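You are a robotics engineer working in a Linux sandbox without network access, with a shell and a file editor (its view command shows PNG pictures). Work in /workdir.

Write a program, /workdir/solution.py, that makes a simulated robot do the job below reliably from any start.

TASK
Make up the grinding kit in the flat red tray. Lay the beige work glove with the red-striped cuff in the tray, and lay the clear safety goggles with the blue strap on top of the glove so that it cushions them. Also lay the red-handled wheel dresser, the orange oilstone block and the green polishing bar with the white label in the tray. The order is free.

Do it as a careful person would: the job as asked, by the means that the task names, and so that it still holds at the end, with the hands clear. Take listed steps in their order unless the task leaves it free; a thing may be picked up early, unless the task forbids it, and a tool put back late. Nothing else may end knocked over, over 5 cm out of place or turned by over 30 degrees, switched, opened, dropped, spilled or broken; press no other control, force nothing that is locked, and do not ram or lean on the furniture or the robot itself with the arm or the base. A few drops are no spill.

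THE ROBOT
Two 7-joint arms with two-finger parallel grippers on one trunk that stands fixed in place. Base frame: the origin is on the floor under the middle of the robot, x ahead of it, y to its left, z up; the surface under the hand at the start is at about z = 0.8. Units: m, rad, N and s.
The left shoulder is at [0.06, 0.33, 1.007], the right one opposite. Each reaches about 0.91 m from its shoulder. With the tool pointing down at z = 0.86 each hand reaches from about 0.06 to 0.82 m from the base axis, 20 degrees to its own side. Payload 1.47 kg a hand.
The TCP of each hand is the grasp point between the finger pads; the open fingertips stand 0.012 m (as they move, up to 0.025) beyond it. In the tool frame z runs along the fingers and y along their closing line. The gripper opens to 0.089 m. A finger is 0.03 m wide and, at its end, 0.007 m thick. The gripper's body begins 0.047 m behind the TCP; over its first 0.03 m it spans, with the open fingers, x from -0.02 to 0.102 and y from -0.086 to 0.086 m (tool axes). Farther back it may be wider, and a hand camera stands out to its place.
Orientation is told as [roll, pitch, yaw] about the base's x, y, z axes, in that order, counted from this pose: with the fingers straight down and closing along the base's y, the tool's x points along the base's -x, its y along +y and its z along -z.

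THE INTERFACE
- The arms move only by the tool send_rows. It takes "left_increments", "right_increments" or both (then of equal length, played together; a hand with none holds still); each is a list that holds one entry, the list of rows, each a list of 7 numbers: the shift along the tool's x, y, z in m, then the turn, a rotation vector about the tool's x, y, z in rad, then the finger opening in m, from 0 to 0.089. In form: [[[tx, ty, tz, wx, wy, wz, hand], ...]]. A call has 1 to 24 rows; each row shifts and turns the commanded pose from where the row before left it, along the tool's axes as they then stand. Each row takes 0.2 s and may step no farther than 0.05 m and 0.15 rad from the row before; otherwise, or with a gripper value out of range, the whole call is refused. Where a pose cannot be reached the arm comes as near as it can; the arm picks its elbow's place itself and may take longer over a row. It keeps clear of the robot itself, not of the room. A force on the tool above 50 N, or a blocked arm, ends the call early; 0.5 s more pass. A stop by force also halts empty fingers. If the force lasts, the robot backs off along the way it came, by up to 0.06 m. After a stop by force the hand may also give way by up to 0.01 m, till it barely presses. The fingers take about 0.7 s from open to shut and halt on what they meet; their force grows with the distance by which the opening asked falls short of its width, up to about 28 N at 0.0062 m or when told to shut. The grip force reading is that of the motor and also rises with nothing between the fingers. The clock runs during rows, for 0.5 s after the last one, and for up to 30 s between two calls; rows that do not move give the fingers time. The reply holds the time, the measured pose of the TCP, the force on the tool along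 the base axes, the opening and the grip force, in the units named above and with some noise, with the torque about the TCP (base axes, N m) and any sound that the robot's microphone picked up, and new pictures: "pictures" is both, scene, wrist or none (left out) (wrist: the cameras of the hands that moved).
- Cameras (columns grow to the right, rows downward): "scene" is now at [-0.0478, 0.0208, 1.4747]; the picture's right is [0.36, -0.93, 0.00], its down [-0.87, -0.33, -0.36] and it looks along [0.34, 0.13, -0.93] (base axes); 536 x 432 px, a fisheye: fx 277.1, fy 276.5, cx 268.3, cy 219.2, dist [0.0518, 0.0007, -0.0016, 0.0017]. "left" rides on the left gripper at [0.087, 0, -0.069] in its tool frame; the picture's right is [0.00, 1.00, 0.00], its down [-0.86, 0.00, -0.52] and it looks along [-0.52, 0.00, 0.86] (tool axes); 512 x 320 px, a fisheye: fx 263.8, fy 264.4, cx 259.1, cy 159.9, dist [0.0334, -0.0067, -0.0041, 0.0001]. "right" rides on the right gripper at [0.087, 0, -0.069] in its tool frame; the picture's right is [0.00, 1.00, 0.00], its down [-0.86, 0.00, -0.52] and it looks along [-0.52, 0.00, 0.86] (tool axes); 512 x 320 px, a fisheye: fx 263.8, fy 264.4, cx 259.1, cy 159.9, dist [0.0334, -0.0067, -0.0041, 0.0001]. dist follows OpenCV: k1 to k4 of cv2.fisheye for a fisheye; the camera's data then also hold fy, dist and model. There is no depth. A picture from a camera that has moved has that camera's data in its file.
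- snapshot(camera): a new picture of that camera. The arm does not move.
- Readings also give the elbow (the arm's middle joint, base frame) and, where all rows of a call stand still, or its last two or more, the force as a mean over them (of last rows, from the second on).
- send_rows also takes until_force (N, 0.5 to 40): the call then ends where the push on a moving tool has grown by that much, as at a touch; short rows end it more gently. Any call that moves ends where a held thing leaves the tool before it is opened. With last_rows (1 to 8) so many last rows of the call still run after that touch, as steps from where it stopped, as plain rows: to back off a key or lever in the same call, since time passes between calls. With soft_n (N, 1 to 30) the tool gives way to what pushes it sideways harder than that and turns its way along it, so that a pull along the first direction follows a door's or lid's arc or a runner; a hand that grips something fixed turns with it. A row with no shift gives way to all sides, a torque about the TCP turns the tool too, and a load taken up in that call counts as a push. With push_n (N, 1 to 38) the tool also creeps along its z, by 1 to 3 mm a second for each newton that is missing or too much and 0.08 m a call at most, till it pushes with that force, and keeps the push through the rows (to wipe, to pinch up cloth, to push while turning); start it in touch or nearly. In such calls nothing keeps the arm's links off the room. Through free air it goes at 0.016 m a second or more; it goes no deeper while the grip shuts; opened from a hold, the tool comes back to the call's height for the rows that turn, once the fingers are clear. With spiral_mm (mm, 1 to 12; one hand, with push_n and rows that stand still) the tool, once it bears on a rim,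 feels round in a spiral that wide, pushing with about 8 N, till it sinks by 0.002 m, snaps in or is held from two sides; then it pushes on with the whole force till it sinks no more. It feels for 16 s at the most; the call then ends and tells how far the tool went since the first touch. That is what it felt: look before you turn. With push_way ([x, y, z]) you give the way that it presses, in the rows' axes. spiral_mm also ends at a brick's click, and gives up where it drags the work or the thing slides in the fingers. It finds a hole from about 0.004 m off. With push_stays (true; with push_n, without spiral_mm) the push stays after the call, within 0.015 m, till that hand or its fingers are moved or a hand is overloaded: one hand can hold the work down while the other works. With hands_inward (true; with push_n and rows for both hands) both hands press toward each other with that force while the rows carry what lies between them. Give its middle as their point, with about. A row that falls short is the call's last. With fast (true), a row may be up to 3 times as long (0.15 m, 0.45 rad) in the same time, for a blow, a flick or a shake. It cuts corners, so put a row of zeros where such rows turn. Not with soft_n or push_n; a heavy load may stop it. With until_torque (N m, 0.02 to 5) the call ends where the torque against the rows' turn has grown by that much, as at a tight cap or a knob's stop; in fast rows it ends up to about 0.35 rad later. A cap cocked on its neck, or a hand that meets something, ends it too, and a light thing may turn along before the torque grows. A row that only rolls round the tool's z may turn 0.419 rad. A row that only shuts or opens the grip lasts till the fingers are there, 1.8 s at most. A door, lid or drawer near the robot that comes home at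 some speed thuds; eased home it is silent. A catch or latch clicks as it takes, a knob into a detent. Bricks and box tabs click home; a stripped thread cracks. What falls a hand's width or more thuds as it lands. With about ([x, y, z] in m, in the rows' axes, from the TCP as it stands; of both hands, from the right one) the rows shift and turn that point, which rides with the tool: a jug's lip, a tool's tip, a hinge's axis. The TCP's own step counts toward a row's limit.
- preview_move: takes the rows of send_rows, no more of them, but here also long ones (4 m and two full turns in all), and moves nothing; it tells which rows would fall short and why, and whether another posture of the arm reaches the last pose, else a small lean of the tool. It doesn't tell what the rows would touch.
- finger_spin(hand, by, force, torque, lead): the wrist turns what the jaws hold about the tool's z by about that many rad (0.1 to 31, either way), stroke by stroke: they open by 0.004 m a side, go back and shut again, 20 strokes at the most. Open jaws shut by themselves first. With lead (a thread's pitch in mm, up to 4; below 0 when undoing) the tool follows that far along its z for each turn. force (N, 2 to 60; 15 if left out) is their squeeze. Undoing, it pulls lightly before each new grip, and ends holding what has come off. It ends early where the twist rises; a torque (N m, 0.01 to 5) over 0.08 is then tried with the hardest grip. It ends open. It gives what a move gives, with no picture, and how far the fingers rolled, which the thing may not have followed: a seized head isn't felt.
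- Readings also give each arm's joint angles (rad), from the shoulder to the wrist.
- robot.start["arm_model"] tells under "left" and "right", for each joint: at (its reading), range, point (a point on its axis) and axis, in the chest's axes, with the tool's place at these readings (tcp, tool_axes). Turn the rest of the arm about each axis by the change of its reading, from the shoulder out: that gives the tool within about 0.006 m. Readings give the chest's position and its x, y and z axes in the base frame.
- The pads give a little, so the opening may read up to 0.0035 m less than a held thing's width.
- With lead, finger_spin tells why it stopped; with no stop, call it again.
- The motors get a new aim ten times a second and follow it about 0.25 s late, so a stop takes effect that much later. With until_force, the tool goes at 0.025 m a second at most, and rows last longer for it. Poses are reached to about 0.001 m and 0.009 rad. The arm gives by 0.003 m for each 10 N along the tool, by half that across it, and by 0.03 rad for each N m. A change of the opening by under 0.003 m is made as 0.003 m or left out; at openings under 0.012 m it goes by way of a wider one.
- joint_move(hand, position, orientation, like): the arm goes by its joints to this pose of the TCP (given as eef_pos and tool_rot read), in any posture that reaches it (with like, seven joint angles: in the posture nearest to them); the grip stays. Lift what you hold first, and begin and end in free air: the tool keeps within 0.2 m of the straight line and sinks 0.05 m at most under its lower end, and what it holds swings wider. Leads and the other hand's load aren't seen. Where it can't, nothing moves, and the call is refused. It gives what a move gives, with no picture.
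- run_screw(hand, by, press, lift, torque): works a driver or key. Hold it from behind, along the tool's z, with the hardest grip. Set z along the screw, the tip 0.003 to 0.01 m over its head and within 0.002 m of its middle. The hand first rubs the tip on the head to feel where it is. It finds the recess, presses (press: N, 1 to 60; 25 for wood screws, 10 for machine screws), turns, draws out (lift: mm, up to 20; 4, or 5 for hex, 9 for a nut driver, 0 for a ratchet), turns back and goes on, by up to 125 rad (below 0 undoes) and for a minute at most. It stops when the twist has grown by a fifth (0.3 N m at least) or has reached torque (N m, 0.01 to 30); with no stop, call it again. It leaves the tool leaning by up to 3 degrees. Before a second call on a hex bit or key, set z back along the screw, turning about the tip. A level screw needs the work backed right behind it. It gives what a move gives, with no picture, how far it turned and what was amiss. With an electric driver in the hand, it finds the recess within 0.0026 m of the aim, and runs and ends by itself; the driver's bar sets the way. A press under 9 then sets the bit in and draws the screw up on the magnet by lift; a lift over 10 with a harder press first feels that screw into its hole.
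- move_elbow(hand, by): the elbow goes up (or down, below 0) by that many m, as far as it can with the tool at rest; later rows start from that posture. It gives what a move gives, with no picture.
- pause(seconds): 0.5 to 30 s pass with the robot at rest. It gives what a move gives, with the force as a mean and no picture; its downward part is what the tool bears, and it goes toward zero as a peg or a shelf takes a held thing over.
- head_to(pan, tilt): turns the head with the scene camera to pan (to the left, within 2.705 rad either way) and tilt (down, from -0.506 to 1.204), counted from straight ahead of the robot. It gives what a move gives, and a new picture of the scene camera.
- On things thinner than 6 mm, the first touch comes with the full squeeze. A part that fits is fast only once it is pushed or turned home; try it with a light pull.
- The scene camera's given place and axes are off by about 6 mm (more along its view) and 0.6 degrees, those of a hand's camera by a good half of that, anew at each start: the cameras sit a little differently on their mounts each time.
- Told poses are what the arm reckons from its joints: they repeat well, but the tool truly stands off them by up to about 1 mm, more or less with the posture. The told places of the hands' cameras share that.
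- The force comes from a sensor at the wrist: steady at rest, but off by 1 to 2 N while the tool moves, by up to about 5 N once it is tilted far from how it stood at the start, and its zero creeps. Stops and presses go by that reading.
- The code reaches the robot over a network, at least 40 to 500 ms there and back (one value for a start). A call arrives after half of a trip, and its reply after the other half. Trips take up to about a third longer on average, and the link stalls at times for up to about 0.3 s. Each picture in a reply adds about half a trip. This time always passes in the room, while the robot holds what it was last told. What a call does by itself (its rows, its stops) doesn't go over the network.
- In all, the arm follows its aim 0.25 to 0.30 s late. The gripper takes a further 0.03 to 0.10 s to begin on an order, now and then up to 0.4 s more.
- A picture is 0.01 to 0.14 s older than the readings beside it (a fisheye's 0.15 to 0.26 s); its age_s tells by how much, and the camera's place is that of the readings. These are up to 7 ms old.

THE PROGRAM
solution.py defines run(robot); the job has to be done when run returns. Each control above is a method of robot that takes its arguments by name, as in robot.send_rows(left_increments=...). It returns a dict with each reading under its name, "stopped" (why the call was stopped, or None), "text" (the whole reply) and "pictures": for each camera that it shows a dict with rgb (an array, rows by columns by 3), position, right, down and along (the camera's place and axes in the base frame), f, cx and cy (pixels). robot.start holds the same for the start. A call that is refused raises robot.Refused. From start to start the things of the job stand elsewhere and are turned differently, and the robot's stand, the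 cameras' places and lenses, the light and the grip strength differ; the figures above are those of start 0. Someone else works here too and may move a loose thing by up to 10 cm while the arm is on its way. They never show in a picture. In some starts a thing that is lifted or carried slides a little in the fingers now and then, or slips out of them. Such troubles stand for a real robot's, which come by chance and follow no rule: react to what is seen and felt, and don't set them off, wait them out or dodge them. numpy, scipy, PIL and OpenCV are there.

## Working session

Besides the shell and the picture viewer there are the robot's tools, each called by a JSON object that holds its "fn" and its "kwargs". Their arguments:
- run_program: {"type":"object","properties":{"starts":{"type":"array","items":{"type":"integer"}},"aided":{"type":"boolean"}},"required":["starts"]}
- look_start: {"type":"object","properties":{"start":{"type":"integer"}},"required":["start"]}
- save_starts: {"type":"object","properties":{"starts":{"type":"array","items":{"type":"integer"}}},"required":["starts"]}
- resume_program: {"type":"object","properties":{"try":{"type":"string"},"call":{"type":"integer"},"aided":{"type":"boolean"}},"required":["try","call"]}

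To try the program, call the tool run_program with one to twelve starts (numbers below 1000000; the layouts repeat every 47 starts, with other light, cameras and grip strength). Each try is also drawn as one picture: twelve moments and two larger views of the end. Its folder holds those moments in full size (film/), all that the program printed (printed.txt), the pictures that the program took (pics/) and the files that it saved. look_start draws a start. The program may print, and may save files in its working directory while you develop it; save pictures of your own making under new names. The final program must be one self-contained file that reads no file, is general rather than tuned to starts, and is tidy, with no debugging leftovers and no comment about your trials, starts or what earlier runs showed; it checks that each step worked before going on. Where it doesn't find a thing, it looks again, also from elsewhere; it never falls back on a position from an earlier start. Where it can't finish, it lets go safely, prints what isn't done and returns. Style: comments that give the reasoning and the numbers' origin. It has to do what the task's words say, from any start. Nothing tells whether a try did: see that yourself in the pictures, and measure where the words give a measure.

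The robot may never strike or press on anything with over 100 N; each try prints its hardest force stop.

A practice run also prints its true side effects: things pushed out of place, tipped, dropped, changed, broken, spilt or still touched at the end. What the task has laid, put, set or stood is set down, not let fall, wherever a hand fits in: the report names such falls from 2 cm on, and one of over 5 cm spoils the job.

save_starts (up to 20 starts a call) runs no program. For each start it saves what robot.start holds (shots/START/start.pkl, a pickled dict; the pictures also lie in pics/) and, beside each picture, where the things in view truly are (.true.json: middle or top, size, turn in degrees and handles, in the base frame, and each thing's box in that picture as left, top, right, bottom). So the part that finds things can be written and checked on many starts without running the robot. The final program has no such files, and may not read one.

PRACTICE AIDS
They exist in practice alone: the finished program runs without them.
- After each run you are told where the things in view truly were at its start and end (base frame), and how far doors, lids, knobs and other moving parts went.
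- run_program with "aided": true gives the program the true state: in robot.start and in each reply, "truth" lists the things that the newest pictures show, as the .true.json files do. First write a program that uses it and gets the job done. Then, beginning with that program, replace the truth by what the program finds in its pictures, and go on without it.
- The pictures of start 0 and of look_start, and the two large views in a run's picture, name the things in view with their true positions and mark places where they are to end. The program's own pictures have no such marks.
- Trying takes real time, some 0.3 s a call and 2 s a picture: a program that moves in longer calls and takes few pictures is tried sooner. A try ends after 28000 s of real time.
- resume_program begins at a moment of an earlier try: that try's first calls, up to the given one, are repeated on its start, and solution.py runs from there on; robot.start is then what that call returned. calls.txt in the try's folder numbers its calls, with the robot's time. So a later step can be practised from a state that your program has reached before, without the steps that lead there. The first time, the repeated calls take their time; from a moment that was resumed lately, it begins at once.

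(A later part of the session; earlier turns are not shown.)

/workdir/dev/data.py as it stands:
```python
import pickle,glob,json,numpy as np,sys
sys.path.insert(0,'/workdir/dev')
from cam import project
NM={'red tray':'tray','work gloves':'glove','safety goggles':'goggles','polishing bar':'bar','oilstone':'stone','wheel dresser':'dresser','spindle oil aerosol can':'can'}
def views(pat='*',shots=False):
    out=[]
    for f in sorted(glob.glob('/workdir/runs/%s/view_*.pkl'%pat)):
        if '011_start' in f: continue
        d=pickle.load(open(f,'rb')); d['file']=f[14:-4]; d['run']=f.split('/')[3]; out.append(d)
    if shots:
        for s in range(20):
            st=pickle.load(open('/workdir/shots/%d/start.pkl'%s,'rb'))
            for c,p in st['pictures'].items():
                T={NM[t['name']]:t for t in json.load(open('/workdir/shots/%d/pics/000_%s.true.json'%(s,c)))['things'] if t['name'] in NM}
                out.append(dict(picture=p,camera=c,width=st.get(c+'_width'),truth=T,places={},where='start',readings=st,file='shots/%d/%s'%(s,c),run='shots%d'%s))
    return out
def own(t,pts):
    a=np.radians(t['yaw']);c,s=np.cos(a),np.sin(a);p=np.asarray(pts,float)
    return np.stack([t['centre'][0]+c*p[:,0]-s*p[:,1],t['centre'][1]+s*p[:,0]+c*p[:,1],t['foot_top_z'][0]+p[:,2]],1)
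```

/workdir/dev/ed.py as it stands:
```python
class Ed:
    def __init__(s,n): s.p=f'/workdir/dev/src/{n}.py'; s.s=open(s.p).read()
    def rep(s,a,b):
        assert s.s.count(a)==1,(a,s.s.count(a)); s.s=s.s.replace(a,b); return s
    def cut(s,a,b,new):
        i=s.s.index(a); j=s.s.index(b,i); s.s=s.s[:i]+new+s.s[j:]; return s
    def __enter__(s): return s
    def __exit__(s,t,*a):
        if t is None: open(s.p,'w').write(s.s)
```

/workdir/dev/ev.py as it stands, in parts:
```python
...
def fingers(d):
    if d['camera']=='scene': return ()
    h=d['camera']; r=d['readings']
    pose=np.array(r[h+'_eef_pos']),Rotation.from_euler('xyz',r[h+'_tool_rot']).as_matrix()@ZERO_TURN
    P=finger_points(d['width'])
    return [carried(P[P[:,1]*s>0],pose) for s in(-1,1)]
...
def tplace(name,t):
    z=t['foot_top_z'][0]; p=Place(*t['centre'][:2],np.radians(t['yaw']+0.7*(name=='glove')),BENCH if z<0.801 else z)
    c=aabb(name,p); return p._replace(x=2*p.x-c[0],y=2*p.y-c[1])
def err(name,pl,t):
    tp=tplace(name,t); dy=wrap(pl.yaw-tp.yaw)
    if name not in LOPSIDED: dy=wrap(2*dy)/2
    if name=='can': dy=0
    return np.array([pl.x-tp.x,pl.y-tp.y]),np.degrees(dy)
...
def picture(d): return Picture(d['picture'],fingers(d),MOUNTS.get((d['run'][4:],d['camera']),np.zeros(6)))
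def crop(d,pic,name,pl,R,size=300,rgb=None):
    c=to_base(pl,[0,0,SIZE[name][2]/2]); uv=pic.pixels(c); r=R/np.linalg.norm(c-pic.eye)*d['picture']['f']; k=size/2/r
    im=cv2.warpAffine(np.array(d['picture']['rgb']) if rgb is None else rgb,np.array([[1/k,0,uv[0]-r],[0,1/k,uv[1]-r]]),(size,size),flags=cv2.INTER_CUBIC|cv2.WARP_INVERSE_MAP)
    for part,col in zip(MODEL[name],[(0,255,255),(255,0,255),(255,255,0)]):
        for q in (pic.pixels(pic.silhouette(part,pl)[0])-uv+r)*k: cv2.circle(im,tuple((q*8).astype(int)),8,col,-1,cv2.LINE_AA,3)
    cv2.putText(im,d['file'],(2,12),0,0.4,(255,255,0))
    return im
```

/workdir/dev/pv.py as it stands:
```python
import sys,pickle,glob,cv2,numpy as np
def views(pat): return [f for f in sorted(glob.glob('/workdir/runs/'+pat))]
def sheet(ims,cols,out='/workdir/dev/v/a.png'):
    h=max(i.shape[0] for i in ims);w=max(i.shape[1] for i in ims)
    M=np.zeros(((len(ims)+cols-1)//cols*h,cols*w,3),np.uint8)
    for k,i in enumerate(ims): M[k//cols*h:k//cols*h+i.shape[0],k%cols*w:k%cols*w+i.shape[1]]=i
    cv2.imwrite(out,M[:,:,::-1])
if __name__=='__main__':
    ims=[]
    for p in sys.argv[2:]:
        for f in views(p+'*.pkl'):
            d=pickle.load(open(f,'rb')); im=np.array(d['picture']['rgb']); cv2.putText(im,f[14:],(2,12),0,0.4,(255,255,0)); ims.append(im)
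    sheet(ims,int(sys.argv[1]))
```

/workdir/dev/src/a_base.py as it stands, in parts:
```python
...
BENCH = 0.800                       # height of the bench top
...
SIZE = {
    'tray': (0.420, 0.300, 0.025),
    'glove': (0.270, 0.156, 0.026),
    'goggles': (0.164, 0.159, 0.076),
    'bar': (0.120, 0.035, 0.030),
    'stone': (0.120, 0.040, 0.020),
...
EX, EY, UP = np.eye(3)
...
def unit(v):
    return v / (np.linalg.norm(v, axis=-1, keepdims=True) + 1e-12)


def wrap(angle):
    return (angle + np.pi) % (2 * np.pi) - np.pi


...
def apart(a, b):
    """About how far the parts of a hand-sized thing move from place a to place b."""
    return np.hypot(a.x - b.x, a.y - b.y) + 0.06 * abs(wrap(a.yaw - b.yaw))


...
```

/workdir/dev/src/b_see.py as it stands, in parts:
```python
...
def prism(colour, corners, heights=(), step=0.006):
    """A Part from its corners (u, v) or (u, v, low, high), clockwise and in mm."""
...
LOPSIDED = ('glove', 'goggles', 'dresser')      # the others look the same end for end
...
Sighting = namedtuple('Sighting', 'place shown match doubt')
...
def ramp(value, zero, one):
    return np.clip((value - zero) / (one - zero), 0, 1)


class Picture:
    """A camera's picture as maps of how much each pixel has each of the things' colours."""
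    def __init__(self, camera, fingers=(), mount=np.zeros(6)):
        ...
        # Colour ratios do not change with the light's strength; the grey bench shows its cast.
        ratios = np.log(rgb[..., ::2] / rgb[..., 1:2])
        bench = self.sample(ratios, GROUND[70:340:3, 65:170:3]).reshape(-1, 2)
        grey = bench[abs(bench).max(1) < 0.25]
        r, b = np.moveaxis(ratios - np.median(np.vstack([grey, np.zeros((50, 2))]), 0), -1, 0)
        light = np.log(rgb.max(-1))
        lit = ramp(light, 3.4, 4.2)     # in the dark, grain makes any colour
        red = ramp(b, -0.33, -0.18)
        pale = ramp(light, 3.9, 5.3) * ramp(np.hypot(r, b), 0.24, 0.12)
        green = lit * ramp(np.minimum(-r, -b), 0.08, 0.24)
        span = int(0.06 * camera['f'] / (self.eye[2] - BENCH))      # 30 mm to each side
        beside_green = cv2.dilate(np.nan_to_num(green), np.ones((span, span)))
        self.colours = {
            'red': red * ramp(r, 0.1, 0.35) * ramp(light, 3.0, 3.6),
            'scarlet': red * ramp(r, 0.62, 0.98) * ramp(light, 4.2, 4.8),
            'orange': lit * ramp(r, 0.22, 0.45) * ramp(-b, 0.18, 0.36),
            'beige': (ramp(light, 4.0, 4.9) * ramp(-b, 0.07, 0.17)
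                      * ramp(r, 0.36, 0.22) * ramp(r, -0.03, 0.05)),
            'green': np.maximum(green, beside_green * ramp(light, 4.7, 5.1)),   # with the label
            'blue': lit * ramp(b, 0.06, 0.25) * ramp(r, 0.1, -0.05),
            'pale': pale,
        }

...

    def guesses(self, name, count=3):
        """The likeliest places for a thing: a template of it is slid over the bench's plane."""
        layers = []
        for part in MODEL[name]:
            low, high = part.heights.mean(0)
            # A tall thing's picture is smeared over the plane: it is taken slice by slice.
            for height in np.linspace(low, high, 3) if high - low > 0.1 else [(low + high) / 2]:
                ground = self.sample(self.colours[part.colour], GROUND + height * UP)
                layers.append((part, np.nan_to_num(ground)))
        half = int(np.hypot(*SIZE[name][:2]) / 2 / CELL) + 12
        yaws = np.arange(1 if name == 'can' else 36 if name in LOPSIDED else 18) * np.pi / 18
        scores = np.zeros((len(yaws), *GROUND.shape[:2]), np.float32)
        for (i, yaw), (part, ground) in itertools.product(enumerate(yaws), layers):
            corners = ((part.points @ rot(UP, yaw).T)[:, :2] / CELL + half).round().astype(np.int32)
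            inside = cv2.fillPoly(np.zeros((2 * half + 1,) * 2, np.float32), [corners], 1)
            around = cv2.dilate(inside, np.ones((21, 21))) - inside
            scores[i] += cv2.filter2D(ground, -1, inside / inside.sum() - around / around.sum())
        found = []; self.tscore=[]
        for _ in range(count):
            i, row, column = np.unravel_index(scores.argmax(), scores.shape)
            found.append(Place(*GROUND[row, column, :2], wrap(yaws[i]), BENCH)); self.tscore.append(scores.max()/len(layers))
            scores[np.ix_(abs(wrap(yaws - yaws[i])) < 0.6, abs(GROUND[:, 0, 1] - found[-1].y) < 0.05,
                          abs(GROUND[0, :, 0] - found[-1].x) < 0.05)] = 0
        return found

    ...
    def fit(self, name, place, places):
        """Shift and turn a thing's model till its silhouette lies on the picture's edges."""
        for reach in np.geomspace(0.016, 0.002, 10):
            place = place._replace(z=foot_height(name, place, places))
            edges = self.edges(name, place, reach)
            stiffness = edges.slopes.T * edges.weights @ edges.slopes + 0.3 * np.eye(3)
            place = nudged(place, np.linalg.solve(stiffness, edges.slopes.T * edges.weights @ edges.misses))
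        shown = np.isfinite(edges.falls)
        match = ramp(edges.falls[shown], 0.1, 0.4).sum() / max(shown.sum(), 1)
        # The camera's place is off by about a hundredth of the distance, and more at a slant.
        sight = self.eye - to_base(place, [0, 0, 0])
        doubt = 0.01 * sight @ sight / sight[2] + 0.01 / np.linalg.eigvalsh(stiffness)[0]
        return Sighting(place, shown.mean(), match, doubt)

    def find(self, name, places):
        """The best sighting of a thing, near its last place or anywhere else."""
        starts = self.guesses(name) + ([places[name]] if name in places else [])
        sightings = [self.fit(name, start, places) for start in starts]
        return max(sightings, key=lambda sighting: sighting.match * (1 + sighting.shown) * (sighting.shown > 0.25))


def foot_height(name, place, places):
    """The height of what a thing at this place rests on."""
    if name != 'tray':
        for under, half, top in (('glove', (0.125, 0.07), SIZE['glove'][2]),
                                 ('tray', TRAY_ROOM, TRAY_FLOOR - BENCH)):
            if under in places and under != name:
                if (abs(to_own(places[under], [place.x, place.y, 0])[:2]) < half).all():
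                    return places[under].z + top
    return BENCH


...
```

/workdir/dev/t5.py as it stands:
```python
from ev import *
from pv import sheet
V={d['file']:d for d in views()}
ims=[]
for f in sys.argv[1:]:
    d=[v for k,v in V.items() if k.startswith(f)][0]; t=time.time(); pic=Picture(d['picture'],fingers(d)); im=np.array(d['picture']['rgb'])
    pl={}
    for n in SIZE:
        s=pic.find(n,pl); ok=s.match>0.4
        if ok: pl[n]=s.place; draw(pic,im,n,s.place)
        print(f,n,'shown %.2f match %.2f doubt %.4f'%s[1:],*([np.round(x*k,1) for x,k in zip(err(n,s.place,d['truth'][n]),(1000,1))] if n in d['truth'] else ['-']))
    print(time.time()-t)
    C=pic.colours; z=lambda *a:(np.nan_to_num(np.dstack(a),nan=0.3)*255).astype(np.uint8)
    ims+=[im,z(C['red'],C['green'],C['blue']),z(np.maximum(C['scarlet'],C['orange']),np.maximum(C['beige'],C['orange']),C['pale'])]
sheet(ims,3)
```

View /workdir/dev/v/a.png

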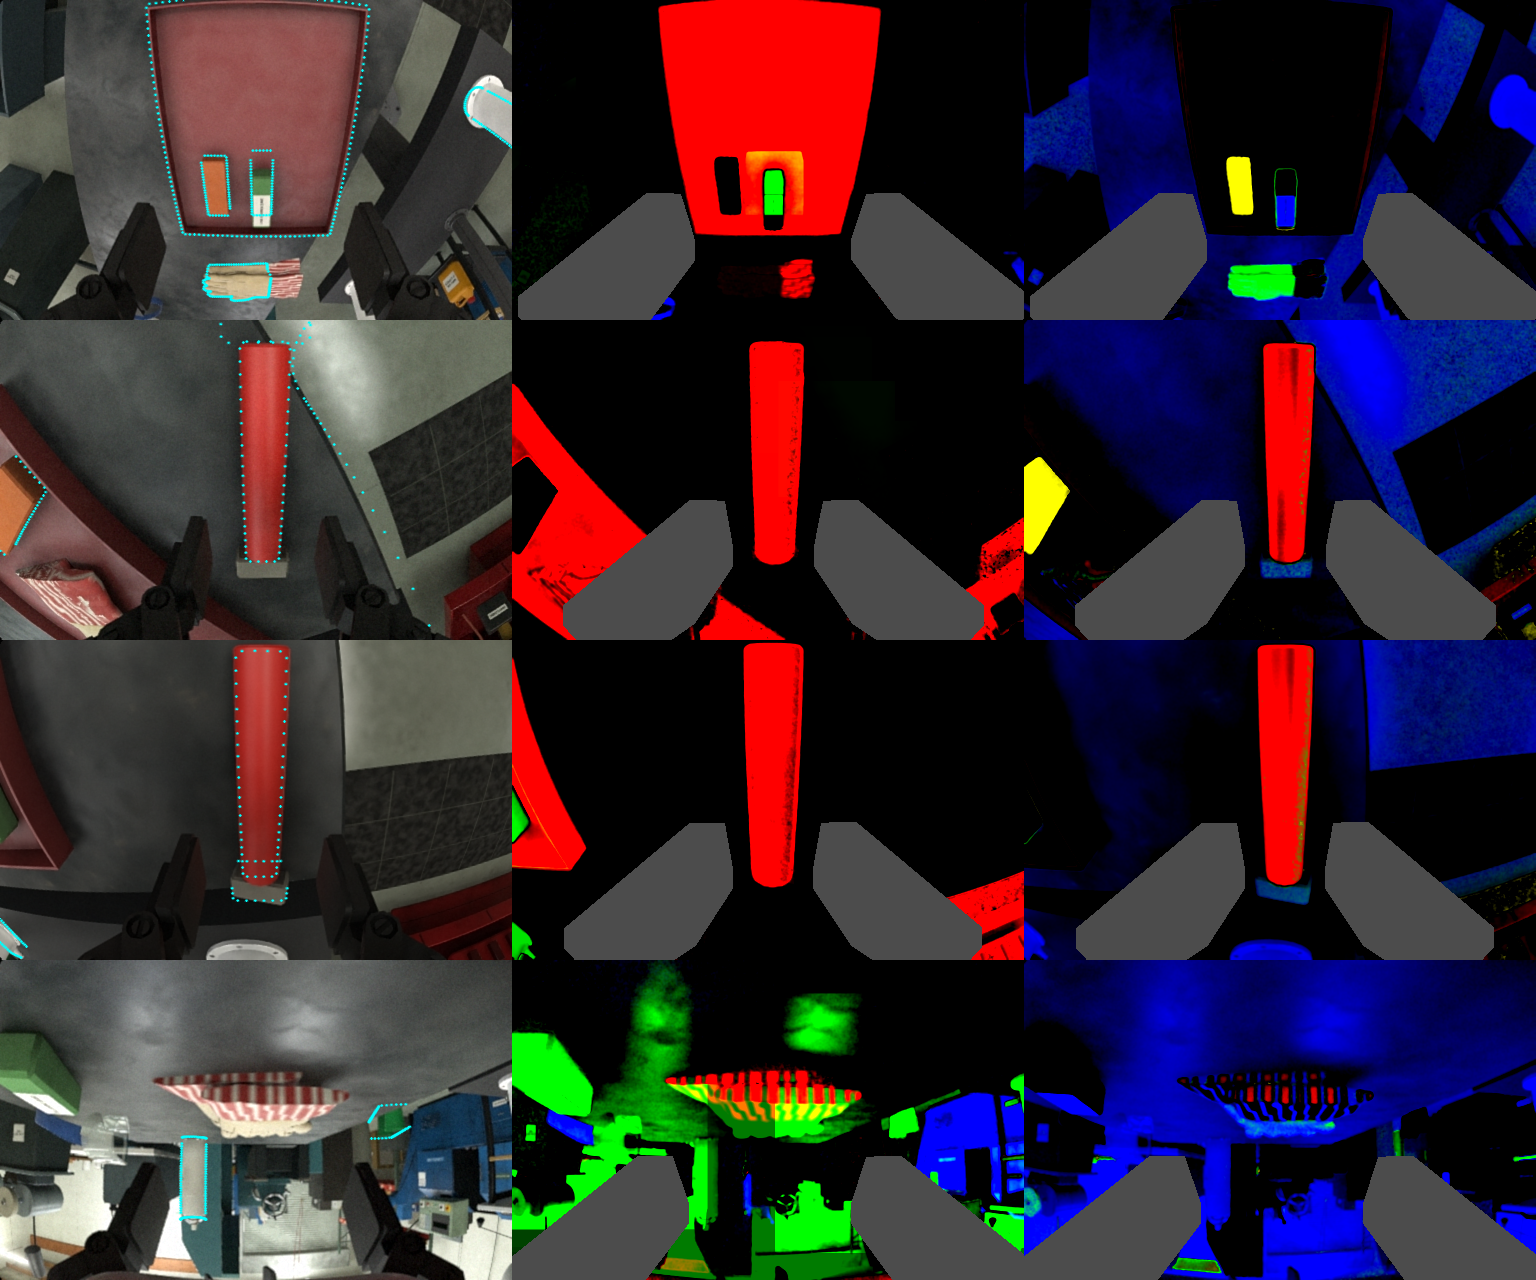

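```bash
cd /workdir/dev && python3 - <<'E'
from ed import Ed
with Ed('b_see') as e:
    e.rep("span = int(0.06 * camera['f'] / (self.eye[2] - BENCH))      # 30 mm to each side","span = int(0.1 * camera['f'] / (self.eye[2] - BENCH))       # the label is within 50 mm")
    e.rep("        pale = ramp(light, 3.9, 5.3) * ramp(np.hypot(r, b), 0.24, 0.12)\n","        colourless = ramp(np.hypot(r, b), 0.26, 0.14)\n")
    e.rep("'pale': pale,","'pale': colourless * ramp(light, 3.9, 5.3),")
    e.rep("np.maximum(green, beside_green * ramp(light, 4.7, 5.1)),   # with the label","np.maximum(green, beside_green * colourless * ramp(light, 4.8, 5.1)),")
    e.rep("; self.tscore.append(scores.max()/len(layers))","")
    e.rep("        found = []; self.tscore=[]\n        for _ in range(count):\n","        found = []\n        while len(found) < 3 and scores.max() > 0.15 * len(layers):\n")
    e.rep("def guesses(self, name, count=3):","def guesses(self, name):")
    e.cut("    def find(","def foot_height",'''    def find(self, name, places):
        """The best sighting of a thing, or None.  Its last place is believed more readily."""
        sightings = [self.fit(name, guess, places) for guess in self.guesses(name)]
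        sightings = [s for s in sightings if s.shown > 0.7 and s.match > 0.6]
        if name in places:
            again = self.fit(name, places[name], places)
            if again.shown > 0.25 and again.match > 0.5:
                sightings.append(again._replace(match=again.match + 0.04))
        return max([s for s in sightings if s.doubt < 0.035],
                   key=lambda s: s.shown * (s.match - 0.4), default=None)


''')
    e.rep("        return Sighting(place, shown.mean(), match, doubt)","""        if name in places and name not in LOPSIDED:     # keep its ends as they were called
            place = place._replace(yaw=places[name].yaw + wrap(2 * (place.yaw - places[name].yaw)) / 2)
        return Sighting(place, shown.mean(), match, doubt)""")
E
cat > t15.py <<'E'
from ev import *
from multiprocessing import Pool
from pv import sheet
cv2.setNumThreads(1)
def one(run):
    places={};doubt={};out=[];ims=[];cans=[]
    for d in views(run):
        pic=picture(d)
        for n in SIZE:
            s=pic.find(n,places)
            if s is None:
                if n in d['truth']:
                    f=pic.fit(n,tplace(n,d['truth'][n]),places)
                    if f.shown>0.8 and f.doubt<0.02: out.append('%s MISS %s m%.2f d%.0f tilt %d'%(d['file'],n,f.match,f.doubt*1e3,d['truth'][n]['tilt']))
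                continue
            old=places.get(n)
            if old is None or s.doubt<max(0.008,1.3*doubt.get(old,1)) or apart(old,s.place)>3*s.doubt:
                places[n]=s.place; doubt[s.place]=s.doubt
                if n=='can':
                    cans.append('%.3f %.3f m%.2f s%.2f d%.0f'%(*s.place[:2],s.match,s.shown,s.doubt*1e3)); ims.append(crop(d,pic,n,s.place,0.17,200)); continue
                e,dy=err(n,s.place,d['truth'][n]) if n in d['truth'] else (np.ones(2),0)
                if np.hypot(*e)>0.005+1.5*s.doubt or abs(dy)>12: out.append('%s BAD %s e%.0f y%.0f m%.2f s%.2f d%.0f'%(d['file'],n,np.hypot(*e)*1e3,dy,s.match,s.shown,s.doubt*1e3))
    return out+[run+' can '+' | '.join(cans)],ims
if __name__=='__main__':
    runs=sorted(set(r.split('/')[3] for p in sys.argv[1:] for r in glob.glob('/workdir/runs/'+p)))
    with Pool(2) as p: R=p.map(one,runs,1)
    for o,_ in R: print('\n'.join(o))
    sheet(sum((i for _,i in R),[])[:48],8)
E
time python3 t15.py '023*' '027*'
```

```text
023_start14/view_136_left MISS goggles m0.46 d6 tilt 1
023_start14 can 
023_start3/view_032_left MISS goggles m0.49 d14 tilt 1
023_start3/view_104_right BAD dresser e25 y-180 m0.80 s0.75 d4
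023_start3/view_107_right BAD dresser e19 y180 m0.79 s1.00 d4
023_start3/view_124_right MISS goggles m0.35 d17 tilt 1
023_start3 can 0.452 -0.184 m0.61 s1.00 d33
023_start4 can 
023_start6/view_013_left MISS glove m0.48 d6 tilt 0
023_start6/view_119_left MISS goggles m0.60 d5 tilt 1
023_start6 can 
027_start47 can 
027_start48 can 
027_start49 can 0.810 0.304 m0.75 s1.00 d18
027_start50 can 
027_start51 can 0.738 0.664 m0.82 s0.81 d32 | 0.736 0.666 m0.85 s0.51 d34
027_start52 can 0.796 0.539 m0.64 s1.00 d31
027_start53 can 
027_start54 can 
027_start55 can 
027_start56 can 0.816 0.767 m0.74 s1.00 d33
027_start58 can 
027_start59 can 0.707 0.721 m0.80 s0.71 d31
real	2m16.940s
user	4m26.115s
sys	0m0.282s
```

View /workdir/dev/v/a.png

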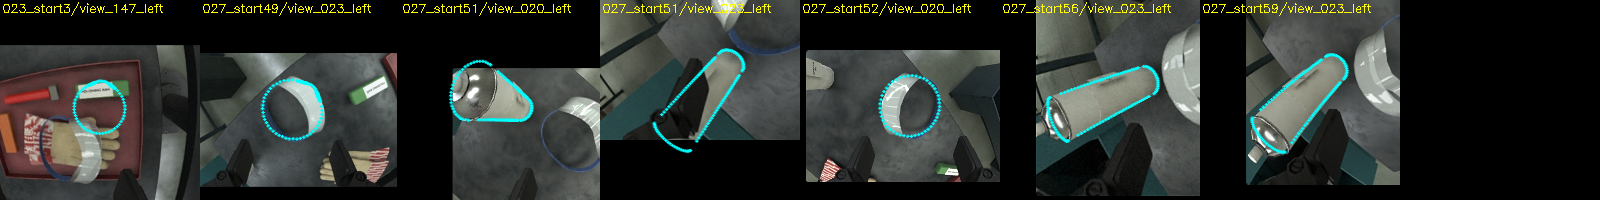

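```bash
cd /workdir/dev && python3 - <<'E'
from ed import Ed
with Ed('b_see') as e:
    e.rep('''def prism(colour, corners, heights=(), step=0.006):
    """A Part from its corners (u, v) or (u, v, low, high), clockwise and in mm."""
    corners = np.array([(*corner, *heights)[:4] for corner in corners]) / 1000
    points, normals = [], []
    for a, b in zip(corners, np.roll(corners, -1, 0)):
        count = int(np.linalg.norm((b - a)[:2]) / step) + 1
''','''def prism(colour, corners, heights=(), closed=True):
    """A Part from its corners (u, v) or (u, v, low, high), clockwise and in mm."""
    corners = np.array([(*corner, *heights)[:4] for corner in corners + corners[:closed]]) / 1000
    points, normals = [], []
    for a, b in zip(corners, corners[1:]):
        count = int(np.linalg.norm((b - a)[:2]) / EDGE_STEP) + 1
''')
    e.rep("Part = namedtuple('Part', 'colour points normals heights')\n","Part = namedtuple('Part', 'colour points normals heights')\nEDGE_STEP = 0.006\n")
    e.rep("(0, 25), step=0.01)","(0, 25))")
    e.rep("prism('scarlet', box(-76, 58, 11), (7, 15)), prism('pale', box(58, 74, 18), (0, 23))]","prism('scarlet', box(-76, 59, 11), (6, 17)),\n                prism('pale', box(59, 74, 18), (0, 23), closed=False)]")
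    e.rep("""            heights = np.arange(*part.heights[i] + [0.015, -0.015], 0.006)
            across = unit(np.cross(points[i] - self.eye, UP))
            across *= np.sign(across @ (normals[i] + normals[i - 1]))
""","""            across = np.cross(unit(points[i] - self.eye), UP)
            heights = np.arange(*part.heights[i] + [0.015, -0.015], EDGE_STEP / np.linalg.norm(across))
            across = unit(across) * np.sign(across @ (normals[i] + normals[i - 1]))
""")
    e.rep("/ self.camera['f'], 0.0008)","/ self.camera['f'], 0.0012)")
    e.rep("0.01 / np.linalg.eigvalsh(stiffness)[0]","0.01 * np.trace(np.linalg.inv(stiffness)[:2, :2])")
    e.rep("'blue': lit * ramp(b, 0.06, 0.25) * ramp(r, 0.1, -0.05),","'blue': lit * ramp(b, 0.03, 0.2),")
    e.rep("again.match + 0.04","again.match + 0.02")
E
python3 t5.py 023_start14/view_136 023_start6/view_119 023_start3/view_107 023_start6/view_013 | grep -E "goggles|dresser|glove"
```

```text
023_start14/view_136 glove shown 1.00 match 0.60 doubt 0.0051 [-0.4 -2. ] -0.1
023_start14/view_136 goggles shown 1.00 match 0.89 doubt 0.0045 [-1.2 -2.5] -0.4
023_start14/view_136 dresser shown 1.00 match 0.98 doubt 0.0057 [-0.3  3.2] -0.1Traceback (most recent call last):
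  File "/workdir/dev/t5.py", line 9, in <module>
    s=pic.find(n,pl); ok=s.match>0.4
                         ^^^^^^^
AttributeError: 'NoneType' object has no attribute 'match'
```

```bash
cd /workdir/dev && python3 - <<'E'
s=open('t5.py').read()
s=s.replace("s=pic.find(n,pl); ok=s.match>0.4","s=pic.find(n,pl); ok=s is not None\n        if s is None and n not in d['truth']: continue\n        if s is None: s=pic.fit(n,tplace(n,d['truth'][n]),pl); print('MISSED',end=' ')")
s=s.replace("Picture(d['picture'],fingers(d))","picture(d)")
open('t5.py','w').write(s)
E
python3 t5.py 023_start14/view_136 023_start6/view_119 023_start3/view_107 023_start6/view_013 | grep -E "goggles|dresser|glove"
```

```text
023_start14/view_136 glove shown 1.00 match 0.60 doubt 0.0051 [-0.4 -2. ] -0.1
023_start14/view_136 goggles shown 1.00 match 0.89 doubt 0.0045 [-1.2 -2.5] -0.4
023_start14/view_136 dresser shown 1.00 match 0.98 doubt 0.0057 [-0.3  3.2] -0.1
023_start6/view_119 glove shown 1.00 match 0.81 doubt 0.0051 [ 4.1 -5.5] 0.0
023_start6/view_119 goggles shown 1.00 match 0.92 doubt 0.0045 [ 5.2 -6. ] -0.8
023_start6/view_119 dresser shown 1.00 match 0.99 doubt 0.0053 [ 7.9 -3.9] -0.2
MISSED 023_start3/view_107 glove shown 0.04 match 1.00 doubt 0.0340 [-5.3 12.1] 10.1
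MISSED 023_start3/view_107 goggles shown 0.00 match 0.00 doubt 0.0984 [0. 0.] 0.0
023_start3/view_107 dresser shown 1.00 match 0.84 doubt 0.0041 [2.1 3.8] -0.2
MISSED 023_start6/view_013 glove shown 0.83 match 0.59 doubt 0.0061 [ 8.5 15.7] 1.9
MISSED 023_start6/view_013 goggles shown 0.37 match 0.70 doubt 0.0161 [-32.5  23.4] -3.7
MISSED 023_start6/view_013 dresser shown 0.00 match 0.00 doubt 0.1425 [0. 0.] 0.0
```

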